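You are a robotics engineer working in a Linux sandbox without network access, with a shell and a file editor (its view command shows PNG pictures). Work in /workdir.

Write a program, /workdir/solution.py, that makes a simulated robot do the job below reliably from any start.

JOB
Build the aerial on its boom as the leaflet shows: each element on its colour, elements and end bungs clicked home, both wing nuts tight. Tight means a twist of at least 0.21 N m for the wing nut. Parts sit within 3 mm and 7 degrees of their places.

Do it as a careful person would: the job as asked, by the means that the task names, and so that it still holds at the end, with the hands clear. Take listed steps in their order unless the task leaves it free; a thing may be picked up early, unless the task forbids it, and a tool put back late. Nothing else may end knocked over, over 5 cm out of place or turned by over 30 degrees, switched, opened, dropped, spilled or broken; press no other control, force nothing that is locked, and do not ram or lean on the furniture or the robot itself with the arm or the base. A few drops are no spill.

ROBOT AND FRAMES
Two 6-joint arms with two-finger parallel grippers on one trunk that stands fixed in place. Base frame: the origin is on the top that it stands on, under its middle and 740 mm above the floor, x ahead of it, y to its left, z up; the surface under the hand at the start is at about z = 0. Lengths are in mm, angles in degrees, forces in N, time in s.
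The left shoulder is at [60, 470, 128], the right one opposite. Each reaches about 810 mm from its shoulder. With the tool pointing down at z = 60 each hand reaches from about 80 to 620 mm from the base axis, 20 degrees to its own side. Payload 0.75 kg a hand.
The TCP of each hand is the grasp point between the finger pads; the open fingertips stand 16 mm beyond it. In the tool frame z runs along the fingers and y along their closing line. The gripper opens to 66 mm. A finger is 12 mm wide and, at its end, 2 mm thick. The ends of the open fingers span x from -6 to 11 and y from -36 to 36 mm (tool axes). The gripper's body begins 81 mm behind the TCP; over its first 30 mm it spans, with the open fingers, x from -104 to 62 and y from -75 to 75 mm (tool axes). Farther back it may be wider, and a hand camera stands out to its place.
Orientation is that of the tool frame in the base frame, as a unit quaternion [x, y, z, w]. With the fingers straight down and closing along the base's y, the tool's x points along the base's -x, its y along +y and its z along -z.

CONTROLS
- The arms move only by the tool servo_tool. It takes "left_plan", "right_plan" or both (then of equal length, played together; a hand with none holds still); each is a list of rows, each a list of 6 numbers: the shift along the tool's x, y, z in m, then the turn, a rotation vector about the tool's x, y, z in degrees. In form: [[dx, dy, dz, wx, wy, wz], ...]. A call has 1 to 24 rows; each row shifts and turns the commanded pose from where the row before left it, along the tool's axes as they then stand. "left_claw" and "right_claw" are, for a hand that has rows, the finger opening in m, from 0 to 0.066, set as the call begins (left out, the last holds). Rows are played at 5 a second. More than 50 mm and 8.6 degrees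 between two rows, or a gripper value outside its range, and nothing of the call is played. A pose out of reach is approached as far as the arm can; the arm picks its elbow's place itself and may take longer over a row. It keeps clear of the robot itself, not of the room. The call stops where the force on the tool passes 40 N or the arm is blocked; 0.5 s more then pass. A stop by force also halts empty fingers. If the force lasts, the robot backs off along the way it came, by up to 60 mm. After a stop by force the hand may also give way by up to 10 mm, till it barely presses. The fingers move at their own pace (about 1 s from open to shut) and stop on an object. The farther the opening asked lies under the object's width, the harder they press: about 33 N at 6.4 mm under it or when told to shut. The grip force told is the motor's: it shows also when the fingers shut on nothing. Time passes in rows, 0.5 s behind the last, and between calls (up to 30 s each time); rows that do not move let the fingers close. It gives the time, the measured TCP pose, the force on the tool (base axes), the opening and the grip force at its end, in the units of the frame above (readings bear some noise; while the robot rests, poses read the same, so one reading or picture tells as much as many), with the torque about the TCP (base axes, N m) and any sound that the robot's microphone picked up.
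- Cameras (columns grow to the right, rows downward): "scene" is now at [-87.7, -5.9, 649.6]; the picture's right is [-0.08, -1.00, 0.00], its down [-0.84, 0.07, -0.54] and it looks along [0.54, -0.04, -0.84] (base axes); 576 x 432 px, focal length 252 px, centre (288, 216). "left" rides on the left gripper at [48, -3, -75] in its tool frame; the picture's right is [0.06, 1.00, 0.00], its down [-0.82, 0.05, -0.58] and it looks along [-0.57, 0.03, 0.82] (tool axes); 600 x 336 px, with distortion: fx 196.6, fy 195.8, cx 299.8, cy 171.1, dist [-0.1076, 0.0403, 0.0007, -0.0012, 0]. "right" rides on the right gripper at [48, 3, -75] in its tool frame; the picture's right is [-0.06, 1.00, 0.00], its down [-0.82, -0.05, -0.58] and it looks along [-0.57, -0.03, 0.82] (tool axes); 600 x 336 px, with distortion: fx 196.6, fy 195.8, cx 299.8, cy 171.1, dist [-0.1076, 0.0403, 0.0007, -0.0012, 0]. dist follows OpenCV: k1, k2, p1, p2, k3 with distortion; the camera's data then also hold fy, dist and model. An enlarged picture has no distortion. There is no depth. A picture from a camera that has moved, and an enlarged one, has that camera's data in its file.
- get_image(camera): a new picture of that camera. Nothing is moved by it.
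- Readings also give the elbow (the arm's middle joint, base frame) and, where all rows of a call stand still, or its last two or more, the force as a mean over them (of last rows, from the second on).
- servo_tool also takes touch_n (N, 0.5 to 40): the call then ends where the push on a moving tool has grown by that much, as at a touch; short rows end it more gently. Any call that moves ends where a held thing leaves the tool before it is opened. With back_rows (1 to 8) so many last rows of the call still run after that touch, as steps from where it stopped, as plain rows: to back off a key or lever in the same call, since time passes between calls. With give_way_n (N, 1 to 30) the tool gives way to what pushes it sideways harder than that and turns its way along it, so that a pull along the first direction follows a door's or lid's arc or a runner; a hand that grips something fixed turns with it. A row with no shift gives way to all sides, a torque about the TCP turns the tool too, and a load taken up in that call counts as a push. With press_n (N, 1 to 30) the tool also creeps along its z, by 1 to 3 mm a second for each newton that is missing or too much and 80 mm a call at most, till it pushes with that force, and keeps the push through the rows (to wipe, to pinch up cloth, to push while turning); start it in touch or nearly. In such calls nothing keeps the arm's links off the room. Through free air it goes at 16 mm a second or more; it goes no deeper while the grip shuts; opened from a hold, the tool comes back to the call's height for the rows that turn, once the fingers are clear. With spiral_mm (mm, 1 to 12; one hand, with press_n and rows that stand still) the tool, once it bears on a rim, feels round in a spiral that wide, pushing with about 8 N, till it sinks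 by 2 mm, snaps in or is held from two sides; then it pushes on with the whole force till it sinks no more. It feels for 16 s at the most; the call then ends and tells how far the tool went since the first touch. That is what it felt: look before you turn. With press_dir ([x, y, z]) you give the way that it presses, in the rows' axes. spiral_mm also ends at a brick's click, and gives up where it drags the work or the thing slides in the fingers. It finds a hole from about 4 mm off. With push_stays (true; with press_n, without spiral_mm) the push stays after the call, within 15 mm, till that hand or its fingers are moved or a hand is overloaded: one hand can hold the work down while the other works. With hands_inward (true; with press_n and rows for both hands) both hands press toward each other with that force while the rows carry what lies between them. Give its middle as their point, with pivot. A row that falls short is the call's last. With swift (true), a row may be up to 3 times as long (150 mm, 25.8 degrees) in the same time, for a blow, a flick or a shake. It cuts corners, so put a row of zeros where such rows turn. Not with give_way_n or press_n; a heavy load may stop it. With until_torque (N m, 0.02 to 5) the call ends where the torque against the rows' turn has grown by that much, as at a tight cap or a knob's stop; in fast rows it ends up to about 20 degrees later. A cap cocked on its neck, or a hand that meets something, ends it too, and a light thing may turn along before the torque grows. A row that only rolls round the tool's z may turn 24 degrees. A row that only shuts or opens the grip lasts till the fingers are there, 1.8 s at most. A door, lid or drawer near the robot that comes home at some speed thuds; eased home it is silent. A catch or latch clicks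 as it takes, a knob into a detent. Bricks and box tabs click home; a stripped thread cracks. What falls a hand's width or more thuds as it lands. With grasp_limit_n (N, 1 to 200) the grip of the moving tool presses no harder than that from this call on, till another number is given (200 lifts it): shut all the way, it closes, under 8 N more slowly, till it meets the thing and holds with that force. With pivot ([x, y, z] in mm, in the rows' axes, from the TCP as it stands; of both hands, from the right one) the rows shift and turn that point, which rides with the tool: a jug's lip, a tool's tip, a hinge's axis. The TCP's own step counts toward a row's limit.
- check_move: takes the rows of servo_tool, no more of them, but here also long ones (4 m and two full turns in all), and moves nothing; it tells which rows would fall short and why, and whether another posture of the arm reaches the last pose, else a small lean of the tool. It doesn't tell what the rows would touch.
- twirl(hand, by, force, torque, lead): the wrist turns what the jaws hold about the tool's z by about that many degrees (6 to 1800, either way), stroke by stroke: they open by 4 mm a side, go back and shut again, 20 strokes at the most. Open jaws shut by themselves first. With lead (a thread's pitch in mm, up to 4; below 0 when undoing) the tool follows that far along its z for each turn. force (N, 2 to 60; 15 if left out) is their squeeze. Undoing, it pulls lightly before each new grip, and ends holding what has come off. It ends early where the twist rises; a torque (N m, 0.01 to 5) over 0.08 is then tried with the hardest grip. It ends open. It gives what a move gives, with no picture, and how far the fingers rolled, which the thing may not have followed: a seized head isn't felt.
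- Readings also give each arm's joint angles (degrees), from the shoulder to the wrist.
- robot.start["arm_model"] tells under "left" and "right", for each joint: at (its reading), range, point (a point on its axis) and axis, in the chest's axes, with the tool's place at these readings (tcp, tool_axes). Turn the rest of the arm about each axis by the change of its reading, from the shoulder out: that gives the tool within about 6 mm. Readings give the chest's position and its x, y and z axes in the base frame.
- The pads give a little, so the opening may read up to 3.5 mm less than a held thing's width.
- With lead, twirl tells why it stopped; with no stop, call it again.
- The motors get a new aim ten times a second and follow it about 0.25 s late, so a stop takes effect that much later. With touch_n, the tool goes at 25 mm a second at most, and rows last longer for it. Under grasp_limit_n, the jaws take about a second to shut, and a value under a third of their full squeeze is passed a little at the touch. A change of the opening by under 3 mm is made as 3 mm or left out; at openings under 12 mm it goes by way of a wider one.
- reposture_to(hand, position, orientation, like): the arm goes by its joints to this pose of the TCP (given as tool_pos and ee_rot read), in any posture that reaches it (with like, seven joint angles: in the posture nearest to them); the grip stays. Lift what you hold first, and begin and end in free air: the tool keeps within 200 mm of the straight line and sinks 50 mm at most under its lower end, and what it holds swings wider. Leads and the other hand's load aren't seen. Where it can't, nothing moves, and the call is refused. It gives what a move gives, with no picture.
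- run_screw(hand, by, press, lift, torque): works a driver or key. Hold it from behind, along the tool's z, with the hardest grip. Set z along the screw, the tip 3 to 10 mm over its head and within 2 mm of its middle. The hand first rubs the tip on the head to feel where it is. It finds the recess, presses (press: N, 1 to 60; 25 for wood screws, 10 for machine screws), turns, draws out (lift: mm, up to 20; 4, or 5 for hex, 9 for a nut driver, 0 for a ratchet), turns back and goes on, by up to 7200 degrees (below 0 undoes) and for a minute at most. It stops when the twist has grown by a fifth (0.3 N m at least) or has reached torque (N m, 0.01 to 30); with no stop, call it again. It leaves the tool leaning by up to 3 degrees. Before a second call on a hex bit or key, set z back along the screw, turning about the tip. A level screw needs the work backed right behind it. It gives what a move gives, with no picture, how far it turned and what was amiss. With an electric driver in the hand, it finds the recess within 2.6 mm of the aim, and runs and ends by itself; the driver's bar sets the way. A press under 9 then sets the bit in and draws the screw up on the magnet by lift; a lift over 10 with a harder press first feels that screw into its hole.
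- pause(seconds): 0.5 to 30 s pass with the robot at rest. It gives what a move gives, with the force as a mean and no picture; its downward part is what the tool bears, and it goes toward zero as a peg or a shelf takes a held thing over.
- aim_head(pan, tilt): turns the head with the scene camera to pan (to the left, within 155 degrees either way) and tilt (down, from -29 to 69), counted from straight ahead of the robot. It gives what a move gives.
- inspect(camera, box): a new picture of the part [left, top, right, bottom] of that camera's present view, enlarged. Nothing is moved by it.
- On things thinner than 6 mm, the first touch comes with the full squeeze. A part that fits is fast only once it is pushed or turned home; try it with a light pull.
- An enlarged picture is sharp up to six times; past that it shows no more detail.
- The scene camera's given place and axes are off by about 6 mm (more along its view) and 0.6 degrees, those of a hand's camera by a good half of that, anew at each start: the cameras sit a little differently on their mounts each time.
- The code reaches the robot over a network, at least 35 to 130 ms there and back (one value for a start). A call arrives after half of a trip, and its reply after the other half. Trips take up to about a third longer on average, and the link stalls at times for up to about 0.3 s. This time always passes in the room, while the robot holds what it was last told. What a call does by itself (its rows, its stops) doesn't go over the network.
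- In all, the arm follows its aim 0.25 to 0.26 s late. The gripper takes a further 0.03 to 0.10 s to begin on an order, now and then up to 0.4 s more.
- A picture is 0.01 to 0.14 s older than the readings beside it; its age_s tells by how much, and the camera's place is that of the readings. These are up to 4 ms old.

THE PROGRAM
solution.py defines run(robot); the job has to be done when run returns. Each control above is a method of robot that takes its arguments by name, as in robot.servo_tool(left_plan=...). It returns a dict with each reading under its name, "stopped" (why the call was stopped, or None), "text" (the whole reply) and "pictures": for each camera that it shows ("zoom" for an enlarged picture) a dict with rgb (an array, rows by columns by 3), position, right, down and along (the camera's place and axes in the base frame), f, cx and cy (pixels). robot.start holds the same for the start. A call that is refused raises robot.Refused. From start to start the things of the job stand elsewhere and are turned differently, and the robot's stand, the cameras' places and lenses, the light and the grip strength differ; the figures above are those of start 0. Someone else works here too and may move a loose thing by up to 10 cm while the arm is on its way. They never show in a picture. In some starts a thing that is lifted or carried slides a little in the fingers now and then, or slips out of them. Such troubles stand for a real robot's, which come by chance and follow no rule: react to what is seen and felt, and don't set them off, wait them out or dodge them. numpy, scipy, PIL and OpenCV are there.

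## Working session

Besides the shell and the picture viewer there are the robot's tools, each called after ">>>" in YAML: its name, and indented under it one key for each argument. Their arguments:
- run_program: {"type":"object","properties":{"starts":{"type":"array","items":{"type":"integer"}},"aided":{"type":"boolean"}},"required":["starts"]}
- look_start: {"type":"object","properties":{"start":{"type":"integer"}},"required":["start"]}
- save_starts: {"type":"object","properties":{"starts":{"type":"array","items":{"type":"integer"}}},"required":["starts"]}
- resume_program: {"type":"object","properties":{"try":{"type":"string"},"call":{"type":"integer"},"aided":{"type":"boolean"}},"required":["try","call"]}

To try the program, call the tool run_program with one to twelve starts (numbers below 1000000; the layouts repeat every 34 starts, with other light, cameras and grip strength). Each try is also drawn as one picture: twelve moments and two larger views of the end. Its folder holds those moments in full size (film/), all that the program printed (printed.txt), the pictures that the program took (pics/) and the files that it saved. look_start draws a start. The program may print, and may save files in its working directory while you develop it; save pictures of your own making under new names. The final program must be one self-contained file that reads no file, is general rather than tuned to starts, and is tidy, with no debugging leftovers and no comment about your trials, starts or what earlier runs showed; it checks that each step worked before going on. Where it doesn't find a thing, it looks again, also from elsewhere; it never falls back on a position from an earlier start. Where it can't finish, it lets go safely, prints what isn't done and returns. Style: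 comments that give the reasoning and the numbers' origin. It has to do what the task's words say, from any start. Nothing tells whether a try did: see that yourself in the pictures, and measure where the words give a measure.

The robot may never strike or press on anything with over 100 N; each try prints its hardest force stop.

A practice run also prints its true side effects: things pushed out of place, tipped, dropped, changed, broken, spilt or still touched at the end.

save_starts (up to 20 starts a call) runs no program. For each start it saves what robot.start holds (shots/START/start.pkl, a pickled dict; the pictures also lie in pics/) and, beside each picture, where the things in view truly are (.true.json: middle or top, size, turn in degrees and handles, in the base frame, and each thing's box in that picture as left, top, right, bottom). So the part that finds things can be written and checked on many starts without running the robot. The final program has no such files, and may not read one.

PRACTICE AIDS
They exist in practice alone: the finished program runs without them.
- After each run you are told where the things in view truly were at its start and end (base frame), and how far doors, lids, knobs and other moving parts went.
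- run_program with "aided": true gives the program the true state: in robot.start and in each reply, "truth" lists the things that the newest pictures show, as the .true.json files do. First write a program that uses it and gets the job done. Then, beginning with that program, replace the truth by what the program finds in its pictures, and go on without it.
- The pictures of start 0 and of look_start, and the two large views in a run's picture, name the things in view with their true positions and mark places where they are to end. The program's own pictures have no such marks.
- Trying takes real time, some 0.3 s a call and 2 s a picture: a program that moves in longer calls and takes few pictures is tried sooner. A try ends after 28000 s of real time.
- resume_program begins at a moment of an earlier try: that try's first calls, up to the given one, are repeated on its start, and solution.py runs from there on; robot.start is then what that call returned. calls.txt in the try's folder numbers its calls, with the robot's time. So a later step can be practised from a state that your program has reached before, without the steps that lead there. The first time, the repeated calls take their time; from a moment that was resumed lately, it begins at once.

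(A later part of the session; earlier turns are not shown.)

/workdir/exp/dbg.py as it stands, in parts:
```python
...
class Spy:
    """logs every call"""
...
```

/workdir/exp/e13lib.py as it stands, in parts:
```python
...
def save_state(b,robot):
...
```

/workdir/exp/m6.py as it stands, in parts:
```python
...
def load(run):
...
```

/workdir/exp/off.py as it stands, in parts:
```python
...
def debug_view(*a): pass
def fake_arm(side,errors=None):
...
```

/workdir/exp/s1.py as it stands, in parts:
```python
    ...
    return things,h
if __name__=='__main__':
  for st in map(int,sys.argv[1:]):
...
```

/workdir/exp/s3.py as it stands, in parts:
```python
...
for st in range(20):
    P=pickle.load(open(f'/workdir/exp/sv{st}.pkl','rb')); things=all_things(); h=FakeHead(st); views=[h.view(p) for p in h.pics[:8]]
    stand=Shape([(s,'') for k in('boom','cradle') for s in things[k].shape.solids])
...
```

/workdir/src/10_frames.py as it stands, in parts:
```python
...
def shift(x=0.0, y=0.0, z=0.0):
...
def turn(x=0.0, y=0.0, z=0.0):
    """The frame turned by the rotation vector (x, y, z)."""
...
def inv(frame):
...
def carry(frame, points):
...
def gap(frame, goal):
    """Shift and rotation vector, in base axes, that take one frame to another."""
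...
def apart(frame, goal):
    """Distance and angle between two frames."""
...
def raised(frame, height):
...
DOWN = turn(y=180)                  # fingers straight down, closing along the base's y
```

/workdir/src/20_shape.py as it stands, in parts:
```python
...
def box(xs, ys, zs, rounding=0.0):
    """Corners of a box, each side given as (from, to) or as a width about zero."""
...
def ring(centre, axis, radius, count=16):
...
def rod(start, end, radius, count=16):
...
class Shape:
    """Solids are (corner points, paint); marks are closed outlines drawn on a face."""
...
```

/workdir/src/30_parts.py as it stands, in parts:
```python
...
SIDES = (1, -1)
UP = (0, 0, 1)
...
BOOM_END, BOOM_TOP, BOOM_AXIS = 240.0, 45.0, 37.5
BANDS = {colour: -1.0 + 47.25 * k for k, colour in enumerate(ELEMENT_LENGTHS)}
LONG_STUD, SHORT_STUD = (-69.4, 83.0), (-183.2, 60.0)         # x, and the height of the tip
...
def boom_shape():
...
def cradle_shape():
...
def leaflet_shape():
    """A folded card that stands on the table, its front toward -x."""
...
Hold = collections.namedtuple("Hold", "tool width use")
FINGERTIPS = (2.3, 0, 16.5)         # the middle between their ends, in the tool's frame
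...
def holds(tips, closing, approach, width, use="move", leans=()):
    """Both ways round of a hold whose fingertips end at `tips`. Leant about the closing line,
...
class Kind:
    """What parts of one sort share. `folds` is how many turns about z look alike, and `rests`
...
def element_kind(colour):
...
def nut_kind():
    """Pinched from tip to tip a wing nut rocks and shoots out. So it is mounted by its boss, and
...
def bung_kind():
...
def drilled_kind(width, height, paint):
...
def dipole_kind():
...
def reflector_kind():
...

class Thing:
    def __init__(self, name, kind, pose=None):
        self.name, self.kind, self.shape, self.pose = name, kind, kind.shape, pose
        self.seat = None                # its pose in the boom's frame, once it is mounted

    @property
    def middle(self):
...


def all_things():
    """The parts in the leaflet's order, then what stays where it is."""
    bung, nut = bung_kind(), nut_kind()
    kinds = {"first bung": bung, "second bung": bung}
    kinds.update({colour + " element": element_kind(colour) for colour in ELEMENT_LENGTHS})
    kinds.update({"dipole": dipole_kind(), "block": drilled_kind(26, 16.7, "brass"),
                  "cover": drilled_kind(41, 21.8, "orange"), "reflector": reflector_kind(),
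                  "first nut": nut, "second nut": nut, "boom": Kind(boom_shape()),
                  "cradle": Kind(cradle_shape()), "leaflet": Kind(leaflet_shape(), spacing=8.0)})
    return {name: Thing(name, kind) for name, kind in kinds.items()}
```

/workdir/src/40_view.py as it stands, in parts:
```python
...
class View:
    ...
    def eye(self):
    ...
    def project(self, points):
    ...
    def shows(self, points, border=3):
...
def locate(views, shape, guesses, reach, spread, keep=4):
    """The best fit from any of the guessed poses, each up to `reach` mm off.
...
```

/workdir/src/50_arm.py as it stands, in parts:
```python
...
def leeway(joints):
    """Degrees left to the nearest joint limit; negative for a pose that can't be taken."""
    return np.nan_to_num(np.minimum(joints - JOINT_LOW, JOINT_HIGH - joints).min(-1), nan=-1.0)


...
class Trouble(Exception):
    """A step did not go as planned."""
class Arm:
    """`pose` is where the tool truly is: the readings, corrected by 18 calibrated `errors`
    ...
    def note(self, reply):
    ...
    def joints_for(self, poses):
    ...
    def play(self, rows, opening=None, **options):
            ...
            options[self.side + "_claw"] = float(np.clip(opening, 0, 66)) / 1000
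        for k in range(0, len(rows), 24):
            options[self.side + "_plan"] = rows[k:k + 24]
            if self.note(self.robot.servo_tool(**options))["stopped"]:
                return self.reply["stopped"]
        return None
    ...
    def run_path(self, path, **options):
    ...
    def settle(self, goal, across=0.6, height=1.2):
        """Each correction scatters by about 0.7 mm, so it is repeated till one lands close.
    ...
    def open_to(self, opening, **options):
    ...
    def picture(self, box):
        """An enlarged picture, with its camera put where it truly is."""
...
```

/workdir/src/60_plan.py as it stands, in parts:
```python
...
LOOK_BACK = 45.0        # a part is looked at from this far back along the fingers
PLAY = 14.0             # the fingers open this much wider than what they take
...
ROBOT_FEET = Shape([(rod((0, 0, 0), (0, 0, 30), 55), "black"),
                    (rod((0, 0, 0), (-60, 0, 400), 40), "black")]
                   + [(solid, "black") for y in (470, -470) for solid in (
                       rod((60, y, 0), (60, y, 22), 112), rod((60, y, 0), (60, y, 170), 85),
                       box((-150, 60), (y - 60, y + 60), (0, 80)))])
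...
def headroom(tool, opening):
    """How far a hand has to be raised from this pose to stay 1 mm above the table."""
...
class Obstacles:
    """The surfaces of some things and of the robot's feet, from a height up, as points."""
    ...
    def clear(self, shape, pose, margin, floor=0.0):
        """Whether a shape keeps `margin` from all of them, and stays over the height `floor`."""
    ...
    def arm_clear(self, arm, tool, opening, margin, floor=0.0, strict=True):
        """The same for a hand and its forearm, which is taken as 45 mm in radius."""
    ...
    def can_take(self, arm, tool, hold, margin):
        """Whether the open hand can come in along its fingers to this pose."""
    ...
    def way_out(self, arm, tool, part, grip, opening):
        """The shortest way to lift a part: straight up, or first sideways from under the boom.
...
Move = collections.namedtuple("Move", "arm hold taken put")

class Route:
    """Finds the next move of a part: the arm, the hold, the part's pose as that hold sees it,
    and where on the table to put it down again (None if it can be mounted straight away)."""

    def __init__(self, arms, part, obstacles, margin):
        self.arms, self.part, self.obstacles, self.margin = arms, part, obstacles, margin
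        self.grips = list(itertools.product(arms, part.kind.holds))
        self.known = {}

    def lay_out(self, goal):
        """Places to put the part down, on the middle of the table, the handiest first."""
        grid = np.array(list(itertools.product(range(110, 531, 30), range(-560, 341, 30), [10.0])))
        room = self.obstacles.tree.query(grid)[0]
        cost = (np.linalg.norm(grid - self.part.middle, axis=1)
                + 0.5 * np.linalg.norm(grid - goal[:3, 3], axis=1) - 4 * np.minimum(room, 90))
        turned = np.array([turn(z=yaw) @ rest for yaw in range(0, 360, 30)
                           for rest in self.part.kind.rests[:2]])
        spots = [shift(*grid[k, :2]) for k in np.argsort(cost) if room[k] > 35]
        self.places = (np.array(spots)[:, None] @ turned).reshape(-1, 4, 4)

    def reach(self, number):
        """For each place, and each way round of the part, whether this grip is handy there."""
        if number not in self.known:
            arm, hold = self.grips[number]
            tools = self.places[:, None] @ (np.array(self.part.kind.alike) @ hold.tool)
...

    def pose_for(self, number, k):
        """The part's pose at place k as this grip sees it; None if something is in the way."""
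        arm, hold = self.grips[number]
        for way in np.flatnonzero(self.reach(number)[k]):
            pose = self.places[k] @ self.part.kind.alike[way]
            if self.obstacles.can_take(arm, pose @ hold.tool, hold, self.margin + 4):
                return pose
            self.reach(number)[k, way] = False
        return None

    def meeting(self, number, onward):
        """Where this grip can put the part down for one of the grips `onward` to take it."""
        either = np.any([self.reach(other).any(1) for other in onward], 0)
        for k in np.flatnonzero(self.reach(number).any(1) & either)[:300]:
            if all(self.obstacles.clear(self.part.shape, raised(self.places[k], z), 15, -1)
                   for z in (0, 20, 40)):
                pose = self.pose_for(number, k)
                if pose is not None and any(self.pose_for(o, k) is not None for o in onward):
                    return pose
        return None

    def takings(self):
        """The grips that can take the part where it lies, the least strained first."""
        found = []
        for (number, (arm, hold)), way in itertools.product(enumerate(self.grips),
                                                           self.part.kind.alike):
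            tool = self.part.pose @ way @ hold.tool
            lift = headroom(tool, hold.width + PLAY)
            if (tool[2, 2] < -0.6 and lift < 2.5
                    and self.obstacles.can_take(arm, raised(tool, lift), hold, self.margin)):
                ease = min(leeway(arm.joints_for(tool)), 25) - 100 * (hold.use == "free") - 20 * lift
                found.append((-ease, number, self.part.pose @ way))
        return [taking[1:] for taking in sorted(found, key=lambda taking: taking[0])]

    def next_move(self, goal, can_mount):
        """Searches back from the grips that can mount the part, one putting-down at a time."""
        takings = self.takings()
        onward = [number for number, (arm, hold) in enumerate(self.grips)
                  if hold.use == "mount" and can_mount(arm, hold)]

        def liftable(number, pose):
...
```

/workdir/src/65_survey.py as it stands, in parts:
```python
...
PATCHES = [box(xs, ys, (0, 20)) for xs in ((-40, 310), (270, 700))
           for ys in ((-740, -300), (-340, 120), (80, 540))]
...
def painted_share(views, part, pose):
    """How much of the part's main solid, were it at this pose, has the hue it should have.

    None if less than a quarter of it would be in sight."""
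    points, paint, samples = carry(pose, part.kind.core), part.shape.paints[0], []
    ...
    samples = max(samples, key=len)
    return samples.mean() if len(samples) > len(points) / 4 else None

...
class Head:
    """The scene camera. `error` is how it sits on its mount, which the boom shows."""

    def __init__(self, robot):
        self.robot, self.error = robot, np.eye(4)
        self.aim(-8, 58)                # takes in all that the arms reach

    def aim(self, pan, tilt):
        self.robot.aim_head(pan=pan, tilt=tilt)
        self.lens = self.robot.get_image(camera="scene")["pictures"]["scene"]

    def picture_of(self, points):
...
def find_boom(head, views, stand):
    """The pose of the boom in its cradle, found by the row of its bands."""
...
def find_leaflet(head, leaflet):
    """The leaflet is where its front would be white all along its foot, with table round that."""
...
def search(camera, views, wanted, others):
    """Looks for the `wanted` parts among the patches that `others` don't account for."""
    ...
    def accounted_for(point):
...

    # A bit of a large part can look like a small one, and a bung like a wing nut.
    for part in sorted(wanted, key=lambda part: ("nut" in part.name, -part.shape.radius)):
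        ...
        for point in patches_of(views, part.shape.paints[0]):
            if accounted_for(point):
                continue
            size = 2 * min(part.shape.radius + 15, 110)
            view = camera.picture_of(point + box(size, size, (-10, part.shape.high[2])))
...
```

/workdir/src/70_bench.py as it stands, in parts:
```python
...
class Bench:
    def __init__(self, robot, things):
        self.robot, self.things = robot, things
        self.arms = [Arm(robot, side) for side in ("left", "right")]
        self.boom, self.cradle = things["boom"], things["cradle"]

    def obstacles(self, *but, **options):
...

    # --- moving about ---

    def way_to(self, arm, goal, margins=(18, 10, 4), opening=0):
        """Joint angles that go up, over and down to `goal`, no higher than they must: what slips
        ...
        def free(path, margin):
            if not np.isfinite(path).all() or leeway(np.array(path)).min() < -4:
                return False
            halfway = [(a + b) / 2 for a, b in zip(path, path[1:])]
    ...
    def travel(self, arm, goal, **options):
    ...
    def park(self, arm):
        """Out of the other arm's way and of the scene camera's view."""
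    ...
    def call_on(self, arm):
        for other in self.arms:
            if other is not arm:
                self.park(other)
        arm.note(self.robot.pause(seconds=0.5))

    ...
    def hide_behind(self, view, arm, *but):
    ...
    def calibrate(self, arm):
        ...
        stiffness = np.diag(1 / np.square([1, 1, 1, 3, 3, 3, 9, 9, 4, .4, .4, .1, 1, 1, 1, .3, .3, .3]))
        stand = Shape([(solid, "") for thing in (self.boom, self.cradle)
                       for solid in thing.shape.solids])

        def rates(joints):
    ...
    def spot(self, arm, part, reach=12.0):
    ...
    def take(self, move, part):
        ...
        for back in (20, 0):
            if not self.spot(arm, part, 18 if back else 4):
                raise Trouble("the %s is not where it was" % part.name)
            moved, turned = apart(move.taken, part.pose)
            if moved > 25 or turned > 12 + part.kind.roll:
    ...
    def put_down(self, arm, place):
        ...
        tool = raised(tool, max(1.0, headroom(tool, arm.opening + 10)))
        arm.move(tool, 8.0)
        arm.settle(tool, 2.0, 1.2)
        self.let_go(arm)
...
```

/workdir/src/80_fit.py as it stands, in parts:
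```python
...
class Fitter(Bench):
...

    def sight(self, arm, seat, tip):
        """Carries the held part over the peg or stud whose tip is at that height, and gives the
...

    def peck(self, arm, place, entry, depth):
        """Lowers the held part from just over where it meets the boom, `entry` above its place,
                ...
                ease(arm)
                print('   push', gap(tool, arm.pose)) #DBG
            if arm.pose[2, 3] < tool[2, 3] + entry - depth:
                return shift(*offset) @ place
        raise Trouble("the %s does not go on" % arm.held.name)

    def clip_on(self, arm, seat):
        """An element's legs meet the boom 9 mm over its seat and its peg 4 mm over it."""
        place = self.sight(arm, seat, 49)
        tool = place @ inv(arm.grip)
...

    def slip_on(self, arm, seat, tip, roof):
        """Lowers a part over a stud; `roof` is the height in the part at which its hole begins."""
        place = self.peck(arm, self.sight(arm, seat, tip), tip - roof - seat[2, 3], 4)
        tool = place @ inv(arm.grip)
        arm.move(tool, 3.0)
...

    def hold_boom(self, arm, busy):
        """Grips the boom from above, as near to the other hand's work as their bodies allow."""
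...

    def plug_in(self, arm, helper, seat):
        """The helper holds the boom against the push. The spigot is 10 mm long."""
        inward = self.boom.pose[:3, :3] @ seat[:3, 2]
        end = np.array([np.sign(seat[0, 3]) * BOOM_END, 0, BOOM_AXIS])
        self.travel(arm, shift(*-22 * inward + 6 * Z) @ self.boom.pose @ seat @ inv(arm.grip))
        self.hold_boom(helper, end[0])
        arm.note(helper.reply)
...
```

```bash
cd /workdir && python3 - <<'E'
def edit(path,*pairs):
    s=open(path).read()
    for a,b in zip(pairs[::2],pairs[1::2]):
        assert s.count(a)==1,(path,s.count(a),a)
        s=s.replace(a,b)
    open(path,'w').write(s)
open('tools/ed.py','w').write('''def edit(path,*pairs):
    path='/workdir/'+path; s=open(path).read()
    for a,b in zip(pairs[::2],pairs[1::2]):
        assert s.count(a)==1,(path,s.count(a),a)
        s=s.replace(a,b)
    open(path,'w').write(s)
def swap(path,start,end,new):
    path='/workdir/'+path; s=open(path).read(); assert s.count(start)==1,(s.count(start),start); a=s.index(start); b=len(s) if end is None else s.index(end,a+1)
    open(path,'w').write(s[:a]+new+s[b:])
''')
exec(open('tools/ed.py').read())
edit('src/50_arm.py','nan=-1.0)','nan=-99.0)',
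'''        for k in range(0, len(rows), 24):
            options[self.side + "_plan"] = rows[k:k + 24]
            if self.note(self.robot.servo_tool(**options))["stopped"]:
''','''        for k in range(0, len(rows), 24):
            options[self.side + "_plan"] = rows[k:k + 24]
            if self.note(self.robot.servo_tool(**options))["stopped"]:
''',
'if not np.isfinite(path).all() or leeway(np.array(path)).min() < -4:\n            raise','if leeway(np.array(path)).min() < -4:\n            raise')
edit('src/70_bench.py','if not np.isfinite(path).all() or leeway(np.array(path)).min() < -4:','if leeway(np.array(path)).min() < -4:')

swap('src/60_plan.py','class Route:','    def reach(self','''class Route:
    """Finds the next move of a part: the arm, the hold, the part's pose as that hold sees it,
    and where on the table to put it down again (None if it can be mounted straight away).

    For a part that is put aside, `later` also has what will be in the way when its turn comes."""

    def __init__(self, arms, part, obstacles, margin, later=None):
        self.part, self.obstacles, self.margin, self.later = part, obstacles, margin, later
        self.grips = list(itertools.product(arms, part.kind.holds))
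        self.known = {}

    def lay_out(self, goal):
        """Places to put the part down, well inside the table's edges, the handiest first."""
        self.room = self.later or self.obstacles
        grid = np.array(list(itertools.product(range(110, 531, 30), range(-560, 401, 30), [10.0])))
        room = self.room.tree.query(grid)[0]
        cost = (np.linalg.norm(grid - self.part.middle, axis=1)
                + 0.5 * np.linalg.norm(grid - goal[:3, 3], axis=1) - 4 * np.minimum(room, 90))
        turned = np.array([turn(z=yaw) @ rest for yaw in range(0, 360, 30)
                           for rest in self.part.kind.rests[:2]])
        spots = [shift(*grid[k, :2]) for k in np.argsort(cost) if room[k] > 35]
        self.places = (np.array(spots)[:, None] @ turned).reshape(-1, 4, 4)

''')
swap('src/60_plan.py','    def pose_for(self',None,'''    def pose_for(self, number, k):
        """The part's pose at place k as this grip sees it; None if something is in the way."""
        arm, hold = self.grips[number]
        for way in np.flatnonzero(self.reach(number)[k]):
            pose = self.places[k] @ self.part.kind.alike[way]
            if self.room.can_take(arm, pose @ hold.tool, hold, self.margin + 4):
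                return pose
            self.reach(number)[k, way] = False
        return None

    def meeting(self, number, onward):
        """Where this grip can put the part down for one of the grips `onward` to take it."""
        shape = self.part.shape
        # A tall part has to leave room for what is carried past it, too.
        margin = 45 if shape.high[2] > 40 and self.later else 15
        either = np.any([self.reach(other).any(1) for other in onward], 0)
        for k in np.flatnonzero(self.reach(number).any(1) & either)[:600]:
            if all(self.room.clear(shape, raised(self.places[k], z), margin, -1) for z in (0, 20, 40)):
                pose = self.pose_for(number, k)
                if pose is not None and any(self.pose_for(o, k) is not None for o in onward):
                    return pose
        return None

    def takings(self):
        """The grips that can take the part where it lies, the least strained first."""
        found = []
        for (number, (arm, hold)), way in itertools.product(enumerate(self.grips),
                                                           self.part.kind.alike):
            tool = self.part.pose @ way @ hold.tool
            lift = headroom(tool, hold.width + PLAY)
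            if (tool[2, 2] < -0.6 and lift < 2.5
                    and self.obstacles.can_take(arm, raised(tool, lift), hold, self.margin)):
                ease = min(leeway(arm.joints_for(tool)), 25) - 100 * (hold.use == "free") - 20 * lift
                found.append((-ease, number, self.part.pose @ way))
        return [taking[1:] for taking in sorted(found, key=lambda taking: taking[0])]

    def liftable(self, number, pose):
        arm, hold = self.grips[number]
        return self.obstacles.way_out(arm, pose @ hold.tool, self.part, inv(hold.tool),
                                      hold.width) is not None

    def next_move(self, goal, can_mount):
        """Searches back from the grips that can mount the part, one putting-down at a time."""
        takings = self.takings()
        onward = [number for number, (arm, hold) in enumerate(self.grips)
                  if hold.use == "mount" and can_mount(arm, inv(hold.tool))]
        for number, pose in takings:
            if number in onward and not self.later and self.liftable(number, pose):
                return Move(*self.grips[number], pose, None)
        self.lay_out(goal)
        reached = set(onward)
        while takings and onward:
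            for number, pose in takings:
                put = self.meeting(number, onward)
                if put is not None and self.liftable(number, pose):
                    return Move(*self.grips[number], pose, put)
            onward = [number for number, (_, hold) in enumerate(self.grips)
                      if hold.use != "free" and number not in reached
                      and self.meeting(number, onward) is not None]
            reached.update(onward)
        return None

    def place_for_held(self, arm):
        """Where the part can be put down as it is held now."""
        onward = [number for number, (_, hold) in enumerate(self.grips) if hold.use != "free"]
        self.grips.append((arm, Hold(inv(arm.grip), arm.width, "move")))
        self.lay_out(self.part.pose)
        return self.meeting(len(self.grips) - 1, onward)
''')

edit('src/65_survey.py','''    None if less than a quarter of it would be in sight."""''','''    None if less than half of it would be in sight."""''','len(points) / 4 else','len(points) / 2 else',
'''    # A bit of a large part can look''','''    def on_table(point, radius):
        """Whether there is table all round; the clutter beyond its edge has shapes of any kind."""
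        round_it = ring(point * (1, 1, 0), UP, radius, 32)
        round_it = round_it[[not accounted_for(other) for other in round_it]]
        view = max(views, key=lambda view: view.shows(round_it).sum())
        columns, rows = view.project(round_it[view.shows(round_it)]).astype(int).T
        return view.masks["table"][rows, columns].sum() >= 0.6 * len(rows)

    # A bit of a large part can look''',
'''            if accounted_for(point):
                continue
''','''            if accounted_for(point) or part.shape.radius < 40 and not on_table(point, 36):
                continue
''')

edit('src/30_parts.py','''class Thing:
    def __init__(self, name, kind, pose=None):
        self.name, self.kind, self.shape, self.pose = name, kind, kind.shape, pose
        self.seat = None                # its pose in the boom's frame, once it is mounted
''','''# Where a part belongs: the poses in the boom's frame that will do, the height of the tip of the
# peg or stud that it goes over, and the height in the part at which the hole for that begins.
Home = collections.namedtuple("Home", "seats tip roof", defaults=(None, None))


class Thing:
    def __init__(self, name, kind, home=None):
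        self.name, self.kind, self.shape, self.home = name, kind, kind.shape, home
        self.pose = None                # in the base frame; None while it is not found
        self.seat = None                # its pose in the boom's frame, once it is mounted
''')
swap('src/30_parts.py','def all_things():',None,'''def all_things():
    """The parts in the leaflet's order, then what stays where it is."""
    def part(name, kind, seat, *peg):
        return Thing(name, kind, Home([seat @ way for way in kind.alike], *peg))

    def on_stud(name, kind, stud, z, roof):
        return part(name, kind, shift(stud[0], 0, z), stud[1], roof)

    bung, nut = bung_kind(), nut_kind()
    things = [part(name, bung, shift(side * (BOOM_END + 14), 0, BOOM_AXIS) @ turn(y=-90 * side))
              for name, side in zip(("first bung", "second bung"), SIDES)]
    things += [part(colour + " element", element_kind(colour), shift(x, 0, 36), 49, 9)
               for colour, x in BANDS.items()]
    things += [on_stud("dipole", dipole_kind(), LONG_STUD, 36, 9),
               on_stud("block", drilled_kind(26, 16.7, "brass"), LONG_STUD, 49.5, 0),
               on_stud("cover", drilled_kind(41, 21.8, "orange"), LONG_STUD, 49.5, 19),
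               on_stud("reflector", reflector_kind(), SHORT_STUD, 36, 9)]
    # A nut slides 8 mm down its stud before the thread takes; its wings may stand any way.
    things += [Thing(name, nut, Home([shift(x, 0, tip - 8) @ turn(z=yaw)
                                      for yaw in range(0, 360, 45)], tip, 0))
               for name, (x, tip) in (("first nut", LONG_STUD), ("second nut", SHORT_STUD))]
    things += [Thing("boom", Kind(boom_shape())), Thing("cradle", Kind(cradle_shape())),
               Thing("leaflet", Kind(leaflet_shape(), spacing=8.0))]
    return {thing.name: thing for thing in things}
''')

edit('src/70_bench.py','''    def __init__(self, robot, things):
        self.robot, self.things = robot, things
        self.arms = [Arm(robot, side) for side in ("left", "right")]
        self.boom, self.cradle = things["boom"], things["cradle"]
''','''    def __init__(self, robot):
        self.robot, self.things = robot, all_things()
        self.arms, self.head = [Arm(robot, side) for side in ("left", "right")], Head(robot)
        self.parts = [thing for thing in self.things.values() if thing.home]
        self.boom, self.cradle = self.things["boom"], self.things["cradle"]
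        self.stand = Shape([(solid, "") for solid in self.boom.shape.solids + self.cradle.shape.solids])
''','''        stand = Shape([(solid, "") for thing in (self.boom, self.cradle)
                       for solid in thing.shape.solids])
''','''        stand = self.stand
''',
'''            if not self.spot(arm, part, 18 if back else 4):
''','''            if not self.spot(arm, part, 18 if back else 4):
                part.pose = None
''')

swap('src/80_fit.py','    def sight(self','    def peck(self','''    def stations(self, part, seat, grip):
        """The tool's poses on the last of the way to a seat. A peg or stud is sighted from 32 mm
        to one side, where the part does not hide it and the camera looks nearly straight down."""
        tool = self.boom.pose @ seat @ inv(grip)
        if part.home.tip is None:
            inward = self.boom.pose[:3, :3] @ seat[:3, 2]
            return [shift(*-22 * inward + 6 * Z) @ tool, tool]
        over = raised(tool, part.home.tip + 9 - seat[2, 3])
        return [shift(*tool[:3, :2] @ (-32, 8) * (1, 1, 0)) @ over, over, tool]

    def seat_for(self, arm, part, grip, things):
        """The seat that this arm reaches most easily with this grip among `things`, or None."""
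        things = [thing for thing in things if thing not in (part, self.boom, self.cradle)]
        tall = Obstacles(things, above=62)      # the fingers work over all that is lower
        loose = Obstacles([thing for thing in things if thing.seat is None])
        width, best, most = abs(carry(grip, part.shape.solids[0])[:, 1]).max() * 2, None, 3
        for seat in part.home.seats:
            tools = self.stations(part, seat, grip)
            ease = min(leeway(arm.joints_for(np.array(tools))).min(), 30)
            if ease > most and tools[0][2, 2] < -0.85 and all(
                    tall.arm_clear(arm, tool, width + 10, 4) and loose.clear(part.shape, tool @ grip, 6)
                    for tool in tools):
                best, most = seat, ease
        if best is not None and part.home.tip is None:
            return best if self.boom_hold(self.other(arm), best[0, 3], things) else None
        return best

    def sight(self, arm, seat):
        """Carries the held part over its peg or stud; gives the seat's pose in the base frame."""
        part = arm.held
        self.travel(arm, self.stations(part, seat, arm.grip)[0])
        self.check_grip(arm)
        place = self.see_boom(arm, np.array([seat[0, 3], 0, part.home.tip])) @ seat
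        arm.move(raised(place, part.home.tip + 9 - seat[2, 3]) @ inv(arm.grip), 8.0)
        return place

''')
edit('src/80_fit.py','self.sight(arm, seat, 49)','self.sight(arm, seat)',
'''    def slip_on(self, arm, seat, tip, roof):
        """Lowers a part over a stud; `roof` is the height in the part at which its hole begins."""
        place = self.peck(arm, self.sight(arm, seat, tip), tip - roof - seat[2, 3], 4)
''','''    def slip_on(self, arm, seat):
        """Lowers a part over a stud, and presses it down with 4 N."""
        home = arm.held.home
        place = self.peck(arm, self.sight(arm, seat), home.tip - home.roof - seat[2, 3], 4)
''','''        print('  push', gap(tool, arm.pose)) #DBG
        ease(arm)
''','''        print('  push', gap(tool, arm.pose)) #DBG
        down = arm.pose[2, 3] < tool[2, 3] + 3
        ease(arm)
        return down
''','''    def plug_in(self, arm, helper, seat):''','''    def plug_in(self, arm, seat):''',
'''        inward = self.boom.pose[:3, :3] @ seat[:3, 2]
        end = np.array([np.sign(seat[0, 3]) * BOOM_END, 0, BOOM_AXIS])
        self.travel(arm, shift(*-22 * inward + 6 * Z) @ self.boom.pose @ seat @ inv(arm.grip))
''','''        helper, inward = self.other(arm), self.boom.pose[:3, :3] @ seat[:3, 2]
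        end = np.array([np.sign(seat[0, 3]) * BOOM_END, 0, BOOM_AXIS])
        self.travel(arm, self.stations(arm.held, seat, arm.grip)[0])
''')
swap('src/80_fit.py','    def hold_boom(self','        arm.move(tool, 8.0)\n        arm.settle(tool, 0.5, 1.5)','''    def boom_hold(self, arm, busy, things):
        """A hold on the boom from above, well away from the other hand's work at x = `busy`."""
        obstacles = Obstacles([thing for thing in things if thing not in (self.boom, self.cradle)])
        choice = [hold for x in (120, 150, 95, 30, 0, 180, -30)
                  for hold in holds((-np.sign(busy) * x, 0, 33), Y, -Z, 15, leans=(15, -15))]
        for hold in sorted(choice, key=lambda hold: hold.use == "free"):
            tool = self.boom.pose @ hold.tool
            if leeway(arm.joints_for(tool)) > 8 and obstacles.can_take(arm, tool, hold, 6):
                return hold
        return None

    def hold_boom(self, arm, busy):
        hold = self.boom_hold(arm, busy, [thing for thing in self.things.values()
                                          if thing is not self.other(arm).held])
        if hold is None:
            raise Trouble("the %s hand can't get at the boom" % arm.side)
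        self.travel(arm, self.boom.pose @ hold.tool @ shift(z=-30), opening=15 + PLAY)
        tool = self.see_boom(arm, carry(hold.tool, FINGERTIPS) + 12 * Z) @ hold.tool
''')
edit('src/70_bench.py','''    # --- moving about ---
''','''    def other(self, arm):
        return self.arms[arm is self.arms[0]]

    # --- moving about ---
''','''        for other in self.arms:
            if other is not arm:
                self.park(other)
        arm.note''','''        self.park(self.other(arm))
        arm.note''')
edit('src/65_survey.py','''        self.robot, self.error = robot, np.eye(4)
        self.aim(-8, 58)                # takes in all that the arms reach
''','''        self.robot, self.error, self.lens = robot, np.eye(4), None
''')
E
cat > src/90_job.py <<'E'


# ---------------------------------------------------------------------------------------------
# The job: look, choose the next move, make it, and look again
# ---------------------------------------------------------------------------------------------

HEAD_AIMS = ((-8, 58), (15, 52), (-30, 52))     # the first takes in all that the arms reach


class Builder(Screwer):

    # --- finding things ---

    def find_bench(self):
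        for arm in self.arms:
            self.park(arm)
        for aim in HEAD_AIMS:
            self.head.aim(*aim)
            views = [self.head.picture_of(patch) for patch in PATCHES]
            self.boom.pose = self.cradle.pose = find_boom(self.head, views, self.stand)
            if self.boom.pose is not None:
                break
        else:
            raise Trouble("the boom is not to be found")
        leaflet = self.things["leaflet"]
        leaflet.pose = find_leaflet(self.head, leaflet)
        self.seek(self.head, views)
        for arm in self.arms:
            self.calibrate(arm)
        if self.missing():
            self.look_round()

    def missing(self):
        return [part for part in self.parts if part.pose is None]

    def seek(self, camera, views):
        search(camera, views, self.missing(), self.things.values())

    def survey(self):
        """Anything loose may have been moved meanwhile: what is gone is searched for."""
        for arm in self.arms:
            self.park(arm)
        views = [self.head.picture_of(patch) for patch in PATCHES]
        lost = set(self.missing())
        for part in self.parts:
            if part.seat is None and part.pose is not None:
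                for view in views:
                    view.blockers = [(thing.shape, thing.pose, 2.0) for thing in self.things.values()
                                     if thing is not part and thing.pose is not None]
                    view.blockers.append((ROBOT_FEET, np.eye(4), 0.0))
                share = painted_share(views, part, part.pose)
                if share is not None and share < 0.3:
                    print('  gone', part.name, share) #DBG
                    part.pose = None
        for view in views:
            view.blockers = [(ROBOT_FEET, np.eye(4), 0.0)]
        self.seek(self.head, views)
        if set(self.missing()) - lost:
            self.look_round()

    def look_round(self):
        """The hands look where the scene camera can't: behind the boom and the robot's feet."""
        behind = self.boom.pose[0, 3] - 10
        for x, y, yaw in ((behind, 110, 0), (260, 470, 180), (behind, 400, 0), (130, 130, 0)):
            for arm in self.arms[::-1]:
                tool = shift(x, y * arm.sign, 200) @ turn(z=yaw) @ DOWN
                tool = next((tool @ turn(z=roll) for roll in (0, 20, -20)
                             if leeway(arm.joints_for(tool @ turn(z=roll))) > 0), None)
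                if not self.missing() or tool is None:
                    continue
                self.call_on(arm)
                path = self.way_to(arm, tool)
                if path is not None:
                    arm.run_path(path, opening=66)
                    view = arm.picture([110, 0, 490, 213])
                    self.hide_behind(view, arm, *self.things.values())
                    self.seek(arm, [view])

    # --- choosing a move ---

    def built(self, parts):
        """Stand-ins for these parts as they will be once they are mounted."""
        ghosts = [Thing(part.name, part.kind) for part in parts if part.seat is None]
        for ghost in ghosts:
            ghost.seat = self.things[ghost.name].home.seats[0]
            ghost.pose = self.boom.pose @ ghost.seat
        return ghosts

    def trapped(self, part):
        """Whether the parts that come before this one would keep the hands from it."""
        ghosts = self.built(self.parts[:self.parts.index(part)])
        if Obstacles(ghosts).tree.query(part.middle)[0] > part.shape.radius + 120:
            return False
        fixed = [thing for thing in self.things.values() if thing.seat is not None or not thing.home]
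        route = Route(self.arms, part, Obstacles(fixed + ghosts), 6)
        return not any(route.liftable(*taking) for taking in route.takings())

    def move_of(self, part, making_way_for=None, without=()):
        """The next move of a part toward its seat, or aside if it is making way for another."""
        things = [thing for thing in self.things.values() if thing is not part and thing not in without]
        later, among = None, things
        if making_way_for is not None:
            ghosts = self.built(self.parts[:self.parts.index(part)])
            among = [thing for thing in things if thing.seat is not None or not thing.home]
            later = Obstacles(things + ghosts + self.elbow_room(making_way_for))
        for margin in (5, 2):
            move = Route(self.arms, part, Obstacles(things), margin, later).next_move(
                self.boom.pose @ part.home.seats[0],
                lambda arm, grip: self.seat_for(arm, part, grip, among) is not None)
            if move is not None:
                return move
        return None

    @staticmethod
    def elbow_room(part):
        """A stand-in for the space that a hand needs round a part."""
        room = Thing("room", ELBOW_ROOM)
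        room.pose = shift(*part.middle[:2])
        return [room]

    def next_move(self, part, making_way_for=None, waiting=()):
        """Gives a part and its move: this part, or else the loose one that is in its way."""
        move = self.move_of(part, making_way_for)
        if move is not None:
            return part, move
        places = np.array([part.middle, carry(self.boom.pose @ part.home.seats[0], part.shape.middle)])
        others = [other for other in self.parts if other.seat is None and other.pose is not None
                  and other is not part]
        room = {other: other.shape.distance(carry(inv(other.pose), places)).min() for other in others}
        others = sorted((other for other in others if room[other] < part.shape.radius + 150), key=room.get)
        for count, other in enumerate(others):
            if other not in waiting and self.move_of(part, making_way_for, others[:count + 1]):
                return self.next_move(other, part, (*waiting, part))
        raise Trouble("no hand can get at the %s" % part.name)

    def choose(self, part):
        """Parts that would be trapped are put aside first, while they can still be reached."""
        if part.home.tip is not None:
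            for other in self.parts[self.parts.index(part) + 1:]:
                if other.pose is not None and self.trapped(other):
                    try:
                        return self.next_move(other, other)
                    except Trouble:
                        pass                # there may be room for it when more is mounted
        return self.next_move(part)

    # --- making it ---

    def mount(self, arm):
        part = arm.held
        seat = self.seat_for(arm, part, arm.grip, self.things.values())
        if seat is None:
            raise Trouble("the %s can't be mounted as it is held" % part.name)
        fitting = (self.plug_in if part.home.tip is None else
                   self.clip_on if "element" in part.name else self.slip_on)
        if not fitting(arm, seat):
            raise Trouble("the %s did not go home" % part.name)
        self.let_go(arm, 30)
        part.seat = seat
        self.slide_boom(0)
        self.check_seat(arm, part)

    def check_seat(self, arm, part):
        """Sees the part and the boom in the same picture, so that the arm's errors drop out."""
        x = np.clip(part.seat[0, 3], -BOOM_END, BOOM_END)
        boom = self.see_boom(arm, np.array([x, 0, BOOM_TOP]), 4)
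        view = arm.picture_of(carry(boom @ part.seat, box(80, 80, (-5, 25))))
        self.hide_behind(view, arm, part)
        pose = boom @ part.seat
        fit = locate([view], part.shape, [pose], 8, (3, 3, 3, 2, 2, 4))
        distance, angle = apart(pose, fit.pose)
        debug_view(view, [(part.shape, fit.pose)], 'seat %.2f' % fit.support); print('  seat', part.name, round(fit.support, 2), gap(part.seat, inv(boom) @ fit.pose)) #DBG

    def recover(self):
        """Draws the hands back from whatever they were at, and puts down what they hold."""
        ease(*self.arms)
        for arm in self.arms:
            arm.note(self.robot.pause(seconds=0.5))
            if arm.held is not None and (arm.opening < arm.width - 8 or arm.opening < 1.5):
                arm.held.pose, arm.held = None, None
            if arm.held is None and arm.pose[2, 3] < 130:
                arm.open_to(arm.opening + 8)
                arm.move(arm.pose @ shift(z=-30), 8.0)
        for arm in self.arms:
            part = arm.held
            if part is not None:
                part.pose = arm.pose @ arm.grip
                place = Route(self.arms, part, self.obstacles(), 2).place_for_held(arm)
                if place is None:
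                    raise Trouble("there is no room to put the %s down" % part.name)
                self.put_down(arm, place)

    def install(self, part):
        troubles = 0
        for _ in range(20):
            try:
                if part.seat is None:
                    self.survey()
                    if part.pose is None:
                        self.look_round()
                    if part.pose is None:
                        raise Trouble("the %s is not to be found" % part.name)
                    moved, move = self.choose(part)
                    print('MOVE', self.robot.n, moved.name, move.arm.side, [h is move.hold for h in moved.kind.holds].index(True), move.hold.use, moved.middle.round(), 'mount' if move.put is None else move.put[:2, 3].round()) #DBG
                    self.take(move, moved)
                    if move.put is not None:
                        self.put_down(move.arm, move.put)
                        continue
                    self.mount(move.arm)
                if "nut" in part.name:
                    self.tighten(part)
                return
            except Trouble as trouble:
                print("Trying again:", trouble)
                troubles += 1
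                self.recover()
                if troubles > 6:
                    break
        raise Trouble("the %s can't be fitted" % part.name)


def run(robot):
    robot = Spy(robot) #DBG
    builder, done = Builder(robot), []
    try:
        builder.find_bench()
        for part in builder.parts:
            save_state(builder, robot) #DBG
            builder.install(part)
            done.append(part)
    except (Trouble, robot.Refused) as trouble:
        print("Stopped:", trouble)
    for arm in builder.arms:
        builder.park(arm)
    left = [part.name for part in builder.parts if part not in done]
    print("Not done: " + ", ".join(left) if left else "The aerial is built.")
E
python3 - <<'E'
exec(open('/workdir/tools/ed.py').read())
edit('src/90_job.py','''

class Builder''','''ELBOW_ROOM = Kind(Shape([(rod((0, 0, 0), (0, 0, 30), 60), "")]), spacing=8.0)


class Builder''')
E
cat > exp/p2.py <<'E'
"""dry run of the job's planning on surveyed layouts"""
exec(open('/workdir/exp/off.py').read())
import io,contextlib
def dry(st,verbose=True):
    P=pickle.load(open(f'/workdir/exp/sv{st}.pkl','rb')); b=Builder.__new__(Builder); b.things=all_things(); b.arms=[fake_arm(s) for s in('left','right')]
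    b.parts=[t for t in b.things.values() if t.home]; b.boom,b.cradle=b.things['boom'],b.things['cradle']
    for k,p in P.items(): b.things[k].pose=p
    out=[]; T=time.time(); n=0
    for part in b.parts:
        if part.pose is None: part.seat=part.home.seats[0]; b.slide_boom(0); continue
        for it in range(12):
            t=time.time()
            try: moved,m=b.choose(part)
            except Trouble as e: out.append('FAIL %s'%e); part.seat=part.home.seats[0]; b.slide_boom(0); break
            n+=1; arm=m.arm; note=''
            moved.pose=m.taken; tool=m.taken@m.hold.tool; arm.opening=66; arm.joints=arm.joints_for(shift(250,470*arm.sign,300)@DOWN)
            if b.way_to(arm,tool@shift(z=-LOOK_BACK),opening=0) is None:
                arm.opening=m.hold.width+PLAY
                if b.way_to(arm,tool@shift(z=-LOOK_BACK)) is None: note+='!noway'
            w=b.obstacles(moved).way_out(arm,tool,moved,inv(m.hold.tool),m.hold.width); arm.held,arm.grip,arm.opening=moved,inv(m.hold.tool),m.hold.width
            if leeway(arm.joints_for(shift(*w[-1])@tool))<-4: note+='!liftreach'
            arm.joints=arm.joints_for(shift(*w[-1])@tool)
            if m.put is None:
                seat=b.seat_for(arm,part,arm.grip,b.things.values()); goal=b.stations(part,seat,arm.grip)[0]
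            else: goal=raised(m.put,45)@inv(arm.grip)
            if '!lift' not in note and b.way_to(arm,goal) is None: note+='!nocarry'
            arm.held=None
            out.append('%s:%s%d%s%s%s%s'%(moved.name.replace('first ','1').replace('second ','2')[:3],arm.side[0],[h is m.hold for h in moved.kind.holds].index(True),'f'*(m.hold.use=='free'),'~'*(len(w)>1),'*' if m.put is None else '>(%d,%d)'%tuple(m.put[:2,3]),note)+('[%.0fs]'%(time.time()-t) if time.time()-t>8 else ''))
            if m.put is None: part.seat=seat; b.slide_boom(0); break
            moved.pose=m.put
        else: out.append('LOOP'); part.seat=part.home.seats[0]; b.slide_boom(0)
    print(st,n,'moves %.0fs'%(time.time()-T),' '.join(out),flush=True)
if __name__=='__main__':
    for st in map(int,sys.argv[1:]): dry(st)
E
cat > tools/pl.sh <<'E'
#!/bin/bash
cd /workdir; export OMP_NUM_THREADS=1 OPENBLAS_NUM_THREADS=1
(python3 exp/p2.py 0 1 2 3 4 5 6 7 8 9 > /tmp/o1.txt 2>&1 &  python3 exp/p2.py 10 11 12 13 14 15 16 17 18 19 > /tmp/o2.txt 2>&1; wait); cat /tmp/o1.txt /tmp/o2.txt
E
chmod +x tools/pl.sh; export OMP_NUM_THREADS=1; timeout 550 python3 exp/p2.py 19 1
```

```text
19 23 moves 25s 1bu:r11>(260,-67) 1bu:r5* 2bu:l10>(270,3) 2bu:l0* red:r10>(350,-560) red:r0* yel:r12>(470,-398) yel:r10>(470,-410) yel:r0* gre:r10>(350,-470) gre:r0* blu:r11>(530,-560) blu:r0* whi:r11>(260,-440) whi:r0* dip:l0>(260,10) dip:r0* blo:r0* cov:l0>(260,70) cov:r0* ref:l0* 1nu:r19>(140,-260) 1nu:r0* FAIL no hand can get at the second nut
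1 25 moves 31s 1bu:l10>(127,100) 1bu:r5* 2bu:l10>(270,123) 2bu:l5* gre:r12~>(272,-140) blo:l4f>(500,190) cov:l0>(230,160) red:r0* yel:r10~>(500,-260) yel:r0* gre:r10>(260,-140) gre:r0* blu:r11>(110,-230) blu:r0* whi:l12>(159,-14) whi:r10>(170,-20) whi:r0* dip:l0* blo:l0* cov:l0* ref:l0* 1nu:r19>(230,-80) 1nu:l0* 2nu:r11>(230,-80) 2nu:l0*
```

```bash
cd /workdir && python3 - <<'E'
exec(open('/workdir/tools/ed.py').read())
edit('src/60_plan.py','range(110, 531, 30), range(-560, 401, 30)','range(110, 501, 30), range(-500, 401, 30)')
E
tools/pl.sh
```

```text
Still running in the background as job /tmp/bash_jobs.1000/3c7988c11d36 (pid 5943).
```

```bash
cat /tmp/o1.txt /tmp/o2.txt
```

```text
0 28 moves 36s 1bu:r10>(302,-140) 1bu:r0* 2bu:l12>(170,40) 2bu:l10>(180,63) 2bu:l0* red:r10>(500,-500) red:r0* yel:r0* gre:r12>(506,-189) gre:r10>(440,-410) gre:r0* blu:r12>(212,-170) blu:r10>(200,-170) blu:r0* whi:r22>(260,-428) whi:r11>(260,-440) whi:r0* ref:l5>(243,92) dip:l0>(260,-20) dip:r0* blo:r0* cov:r0* ref:l0* 1nu:r12>(170,-70) 1nu:r19>(170,-80) 1nu:r0* 2nu:r19>(170,-80) 2nu:l0*
1 25 moves 29s 1bu:l10>(127,100) 1bu:r5* 2bu:l10>(270,123) 2bu:l5* gre:r12~>(272,-140) blo:l4f>(500,190) cov:l0>(230,160) red:r0* yel:r10~>(500,-260) yel:r0* gre:r10>(260,-140) gre:r0* blu:r11>(110,-230) blu:r0* whi:l12>(159,-14) whi:r10>(170,-20) whi:r0* dip:l0* blo:l0* cov:l0* ref:l0* 1nu:r19>(230,-80) 1nu:l0* 2nu:r11>(230,-80) 2nu:l0*
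2 25 moves 36s 1bu:r10>(133,50) 1bu:r0* 2bu:r10>(150,-73) 2bu:l5* blo:r0>(470,-110) 1nu:r23>(140,-40) 2nu:r12>(110,90) red:r10>(470,-500) red:r0* yel:r10>(230,-200) yel:r0* gre:r10>(440,-320) gre:r0* blu:r0* whi:r17>(224,-339) whi:r11>(230,-350) whi:r0* dip:l0* blo:r0* cov:r0* ref:l0* 1nu:r19>(140,-50) 1nu:r0* 2nu:l19>(110,100) 2nu:l0*
3 22 moves 31s 1bu:r11>(260,-127) 1bu:r5* 2bu:l10>(260,142) 2bu:l0* blo:r0>(230,-80) red:r10>(320,-470) red:r0* yel:r10>(260,-290) yel:r0* gre:r24f~>(506,-279) gre:r11>(500,-290) gre:r0* blu:r10>(500,-350) blu:r0* whi:r0* dip:l0* blo:l0* cov:r0>(230,-80) cov:l0* ref:l5* FAIL no hand can get at the first nut 2nu:r11>(140,-80) 2nu:l0*
4 26 moves 35s 1bu:l10>(300,33) 1bu:r5* 2bu:l0* gre:r24f~>(194,-30) red:r10>(500,-380) red:r0* yel:r12>(459,-194) yel:r10>(500,-170) yel:r0* gre:l10>(200,-20) gre:r0* blu:r10>(320,-470) blu:r0* whi:r11>(170,-290) whi:r0* dip:l0* blo:r0>(200,-50) blo:l0* cov:r3f~>(230,-80) cov:l0* ref:l5* 1nu:r11>(200,-80) 1nu:l0* 2nu:r12>(500,-250) 2nu:r19>(230,-80) 2nu:l0*
10 24 moves 33s 1bu:r10>(260,-127) 1bu:r5* 2bu:r10>(236,-60) 2bu:l5* blo:r0>(200,-80) cov:r0>(230,-230) red:r10>(440,-410) red:r0* yel:r11>(260,-500) yel:r0* gre:r10>(470,-350) gre:r0* blu:r10>(470,-500) blu:r0* whi:r12>(260,-368) whi:r11>(260,-380) whi:r0* dip:l0* blo:r0* cov:r0* ref:l5* FAIL no hand can get at the first nut 2nu:r14f>(470,-280) 2nu:r11>(200,-80) 2nu:l0*
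11 25 moves 34s 1bu:l10>(210,63) 1bu:r5* 2bu:r10>(240,3) 2bu:l0* gre:r17>(272,-20) 1nu:r12>(170,-250) red:r12>(350,-512) red:r10>(380,-500) red:r0* yel:r10>(500,-380) yel:r0* gre:l10>(230,10) gre:r0* blu:r11>(320,-500) blu:r0* whi:r10>(290,-410) whi:r0* dip:l0>(200,70) dip:r0* blo:l0>(260,70) blo:r0* cov:r0* ref:l0* 1nu:r11>(170,-260) 1nu:r0* FAIL no hand can get at the second nut
12 25 moves 26s 1bu:l11>(99,106) 1bu:r0* 2bu:l10>(210,153) 2bu:l0* gre:l32f~>(134,29) red:r10>(260,-290) red:r0* yel:r10>(410,-320) yel:r0* gre:l11>(140,40) gre:r0* blu:r41f~>(212,-140) blu:r10>(200,-140) blu:r0* whi:r11>(350,-500) whi:r0* dip:l0* blo:l0* cov:r0>(110,-110) cov:l0* ref:l0* 1nu:r11>(110,-110) 1nu:l0* 2nu:r19>(170,-80) 2nu:l0*
13 27 moves 32s 1bu:r10>(163,-9) 1bu:r0* 2bu:r12>(230,-80) 2bu:r10>(236,-60) 2bu:l5* cov:r0>(440,-290) 1nu:r15>(147,35) red:r12>(242,-230) red:r10>(230,-230) red:r0* yel:r11>(350,-440) yel:r0* gre:r10>(500,-410) gre:r0* blu:r22>(122,-260) blu:r11>(110,-260) blu:r0* whi:r10>(320,-500) whi:r0* dip:l0* blo:r0* cov:r0* ref:l0* 1nu:l19>(140,40) 1nu:l0* 2nu:r11>(170,-80) 2nu:l0*
14 25 moves 27s 1bu:r10>(260,-97) 1bu:r5* 2bu:r10>(270,-26) 2bu:l0* gre:r32f~>(272,-20) blo:r3f~>(260,-380) red:r12>(510,-494) red:r11>(500,-500) red:r0* yel:r11>(320,-470) yel:r0* gre:l10>(260,-20) gre:r0* whi:r10>(470,-500) whi:r0* dip:l0>(260,70) dip:r0* blo:r0* cov:r0* ref:l5* 1nu:r22f>(234,-267) 1nu:r11>(230,-260) 1nu:r0* 2nu:r19>(170,-80) 2nu:l0*
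```

```bash
kill -- -$(cat /tmp/bash_jobs.1000/3c7988c11d36/pid); cd /workdir; export OMP_NUM_THREADS=1; cat > /tmp/t.py <<'E'
src=open('/workdir/exp/p2.py').read().split("if __name__")[0]; exec(src)
import signal,traceback
om=Builder.move_of
def mo(self,part,mw=None,without=()):
    t=time.time(); r=om(self,part,mw,without); print('   move_of',part.name,mw and mw.name,[w.name for w in without],r is not None,'%.1f'%(time.time()-t),flush=True); return r
Builder.move_of=mo
def h(*a): traceback.print_stack(limit=8); sys.exit()
signal.signal(signal.SIGALRM,h); signal.alarm(100)
dry(int(sys.argv[1]))
E
(python3 /tmp/t.py 5 > /tmp/o1.txt 2>&1 & python3 /tmp/t.py 15 >/tmp/o2.txt 2>&1; wait); tail -32 /tmp/o1.txt; tail -32 /tmp/o2.txt
```

```text
   move_of first bung None [] True 0.2
   move_of first bung None [] True 0.1
   move_of second bung None [] True 0.4
   move_of second bung None [] True 0.2
   move_of dipole dipole [] False 16.9
   move_of dipole dipole ['block'] False 16.8
   move_of dipole dipole ['block', 'first nut'] False 18.1
   move_of dipole dipole ['block', 'first nut', 'second nut'] False 18.0
   move_of dipole dipole ['block', 'first nut', 'second nut', 'reflector'] False 17.9
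  File "/workdir/src/60_plan.py", line 158, in liftable
    return self.obstacles.way_out(arm, pose @ hold.tool, self.part, inv(hold.tool),
  File "/workdir/src/60_plan.py", line 79, in way_out
    if free_between(aside + low, aside + high) and free_between(low, aside + low):
  File "/workdir/src/60_plan.py", line 71, in free_between
    return all(map(free, np.linspace(start, end, count)[::-1]))
  File "/workdir/src/60_plan.py", line 67, in free
    and self.arm_clear(arm, moved, opening, 1.0, -9.0))
  File "/workdir/src/60_plan.py", line 49, in arm_clear
    if not self.clear(hand_shape(round(opening)), tool, margin, floor):
  File "/workdir/src/60_plan.py", line 39, in clear
    & (self.points < corners.max(0) + margin)).all(1)]
    return umr_all(a, axis, dtype, out, keepdims)
  File "/tmp/t.py", line 7, in h
    def h(*a): traceback.print_stack(limit=8); sys.exit()
   move_of first bung None [] True 0.3
   move_of first bung None [] True 0.1
   move_of second bung None [] True 0.3
   move_of second bung None [] True 0.1
  File "/workdir/src/60_plan.py", line 174, in next_move
    if put is not None and self.liftable(number, pose):
  File "/workdir/src/60_plan.py", line 158, in liftable
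    return self.obstacles.way_out(arm, pose @ hold.tool, self.part, inv(hold.tool),
  File "/workdir/src/60_plan.py", line 79, in way_out
    if free_between(aside + low, aside + high) and free_between(low, aside + low):
  File "/workdir/src/60_plan.py", line 71, in free_between
    return all(map(free, np.linspace(start, end, count)[::-1]))
  File "/workdir/src/60_plan.py", line 66, in free
    return (self.clear(part.shape, moved @ grip, 2.0, -9.0)
  File "/workdir/src/60_plan.py", line 39, in clear
    & (self.points < corners.max(0) + margin)).all(1)]
    return umr_all(a, axis, dtype, out, keepdims)
  File "/tmp/t.py", line 7, in h
    def h(*a): traceback.print_stack(limit=8); sys.exit()
```

```bash
cd /workdir; cat > exp/top.py <<'E'
exec(open('/workdir/exp/off.py').read())
def top(poses,things,k=0.9):
    im=np.full((int(760*k),int(1300*k),3),235,np.uint8); f=lambda p:np.c_[(560-p[:,1])*k,(720-p[:,0])*k].astype(np.int32)
    col=dict(red=(220,0,0),yellow=(220,200,0),green=(0,160,0),blue=(0,0,230),white=(255,255,255),black=(20,20,20),rod=(140,140,160),steel=(110,110,110),wood=(190,150,90),brass=(170,140,30),orange=(255,120,0))
    items=[(carry(poses[n],s),p) for n,t in things.items() if poses.get(n) is not None for s,p in zip(t.shape.solids,t.shape.paints)]+[(s,'black') for s in ROBOT_FEET.solids]
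    for s,p in sorted(items,key=lambda i:i[0][:,2].max()):
        h=cv2.convexHull(f(s)); cv2.fillConvexPoly(im,h,col[p]); 
        if p=='white': cv2.polylines(im,[h],True,(0,0,0))
    for y in(470,-470): cv2.circle(im,tuple(f(np.array([[60,y]]))[0].tolist()),int(584*k),(255,0,255))
    return im
if __name__=='__main__':
    things=all_things(); S=sys.argv[1:]; sheet([top(pickle.load(open(f'/workdir/exp/sv{s}.pkl','rb')),things,.68) for s in S],2,'/tmp/a.png',S)
E
python3 exp/top.py 5 7 9 15 3 10
```

```text
(no output)
```

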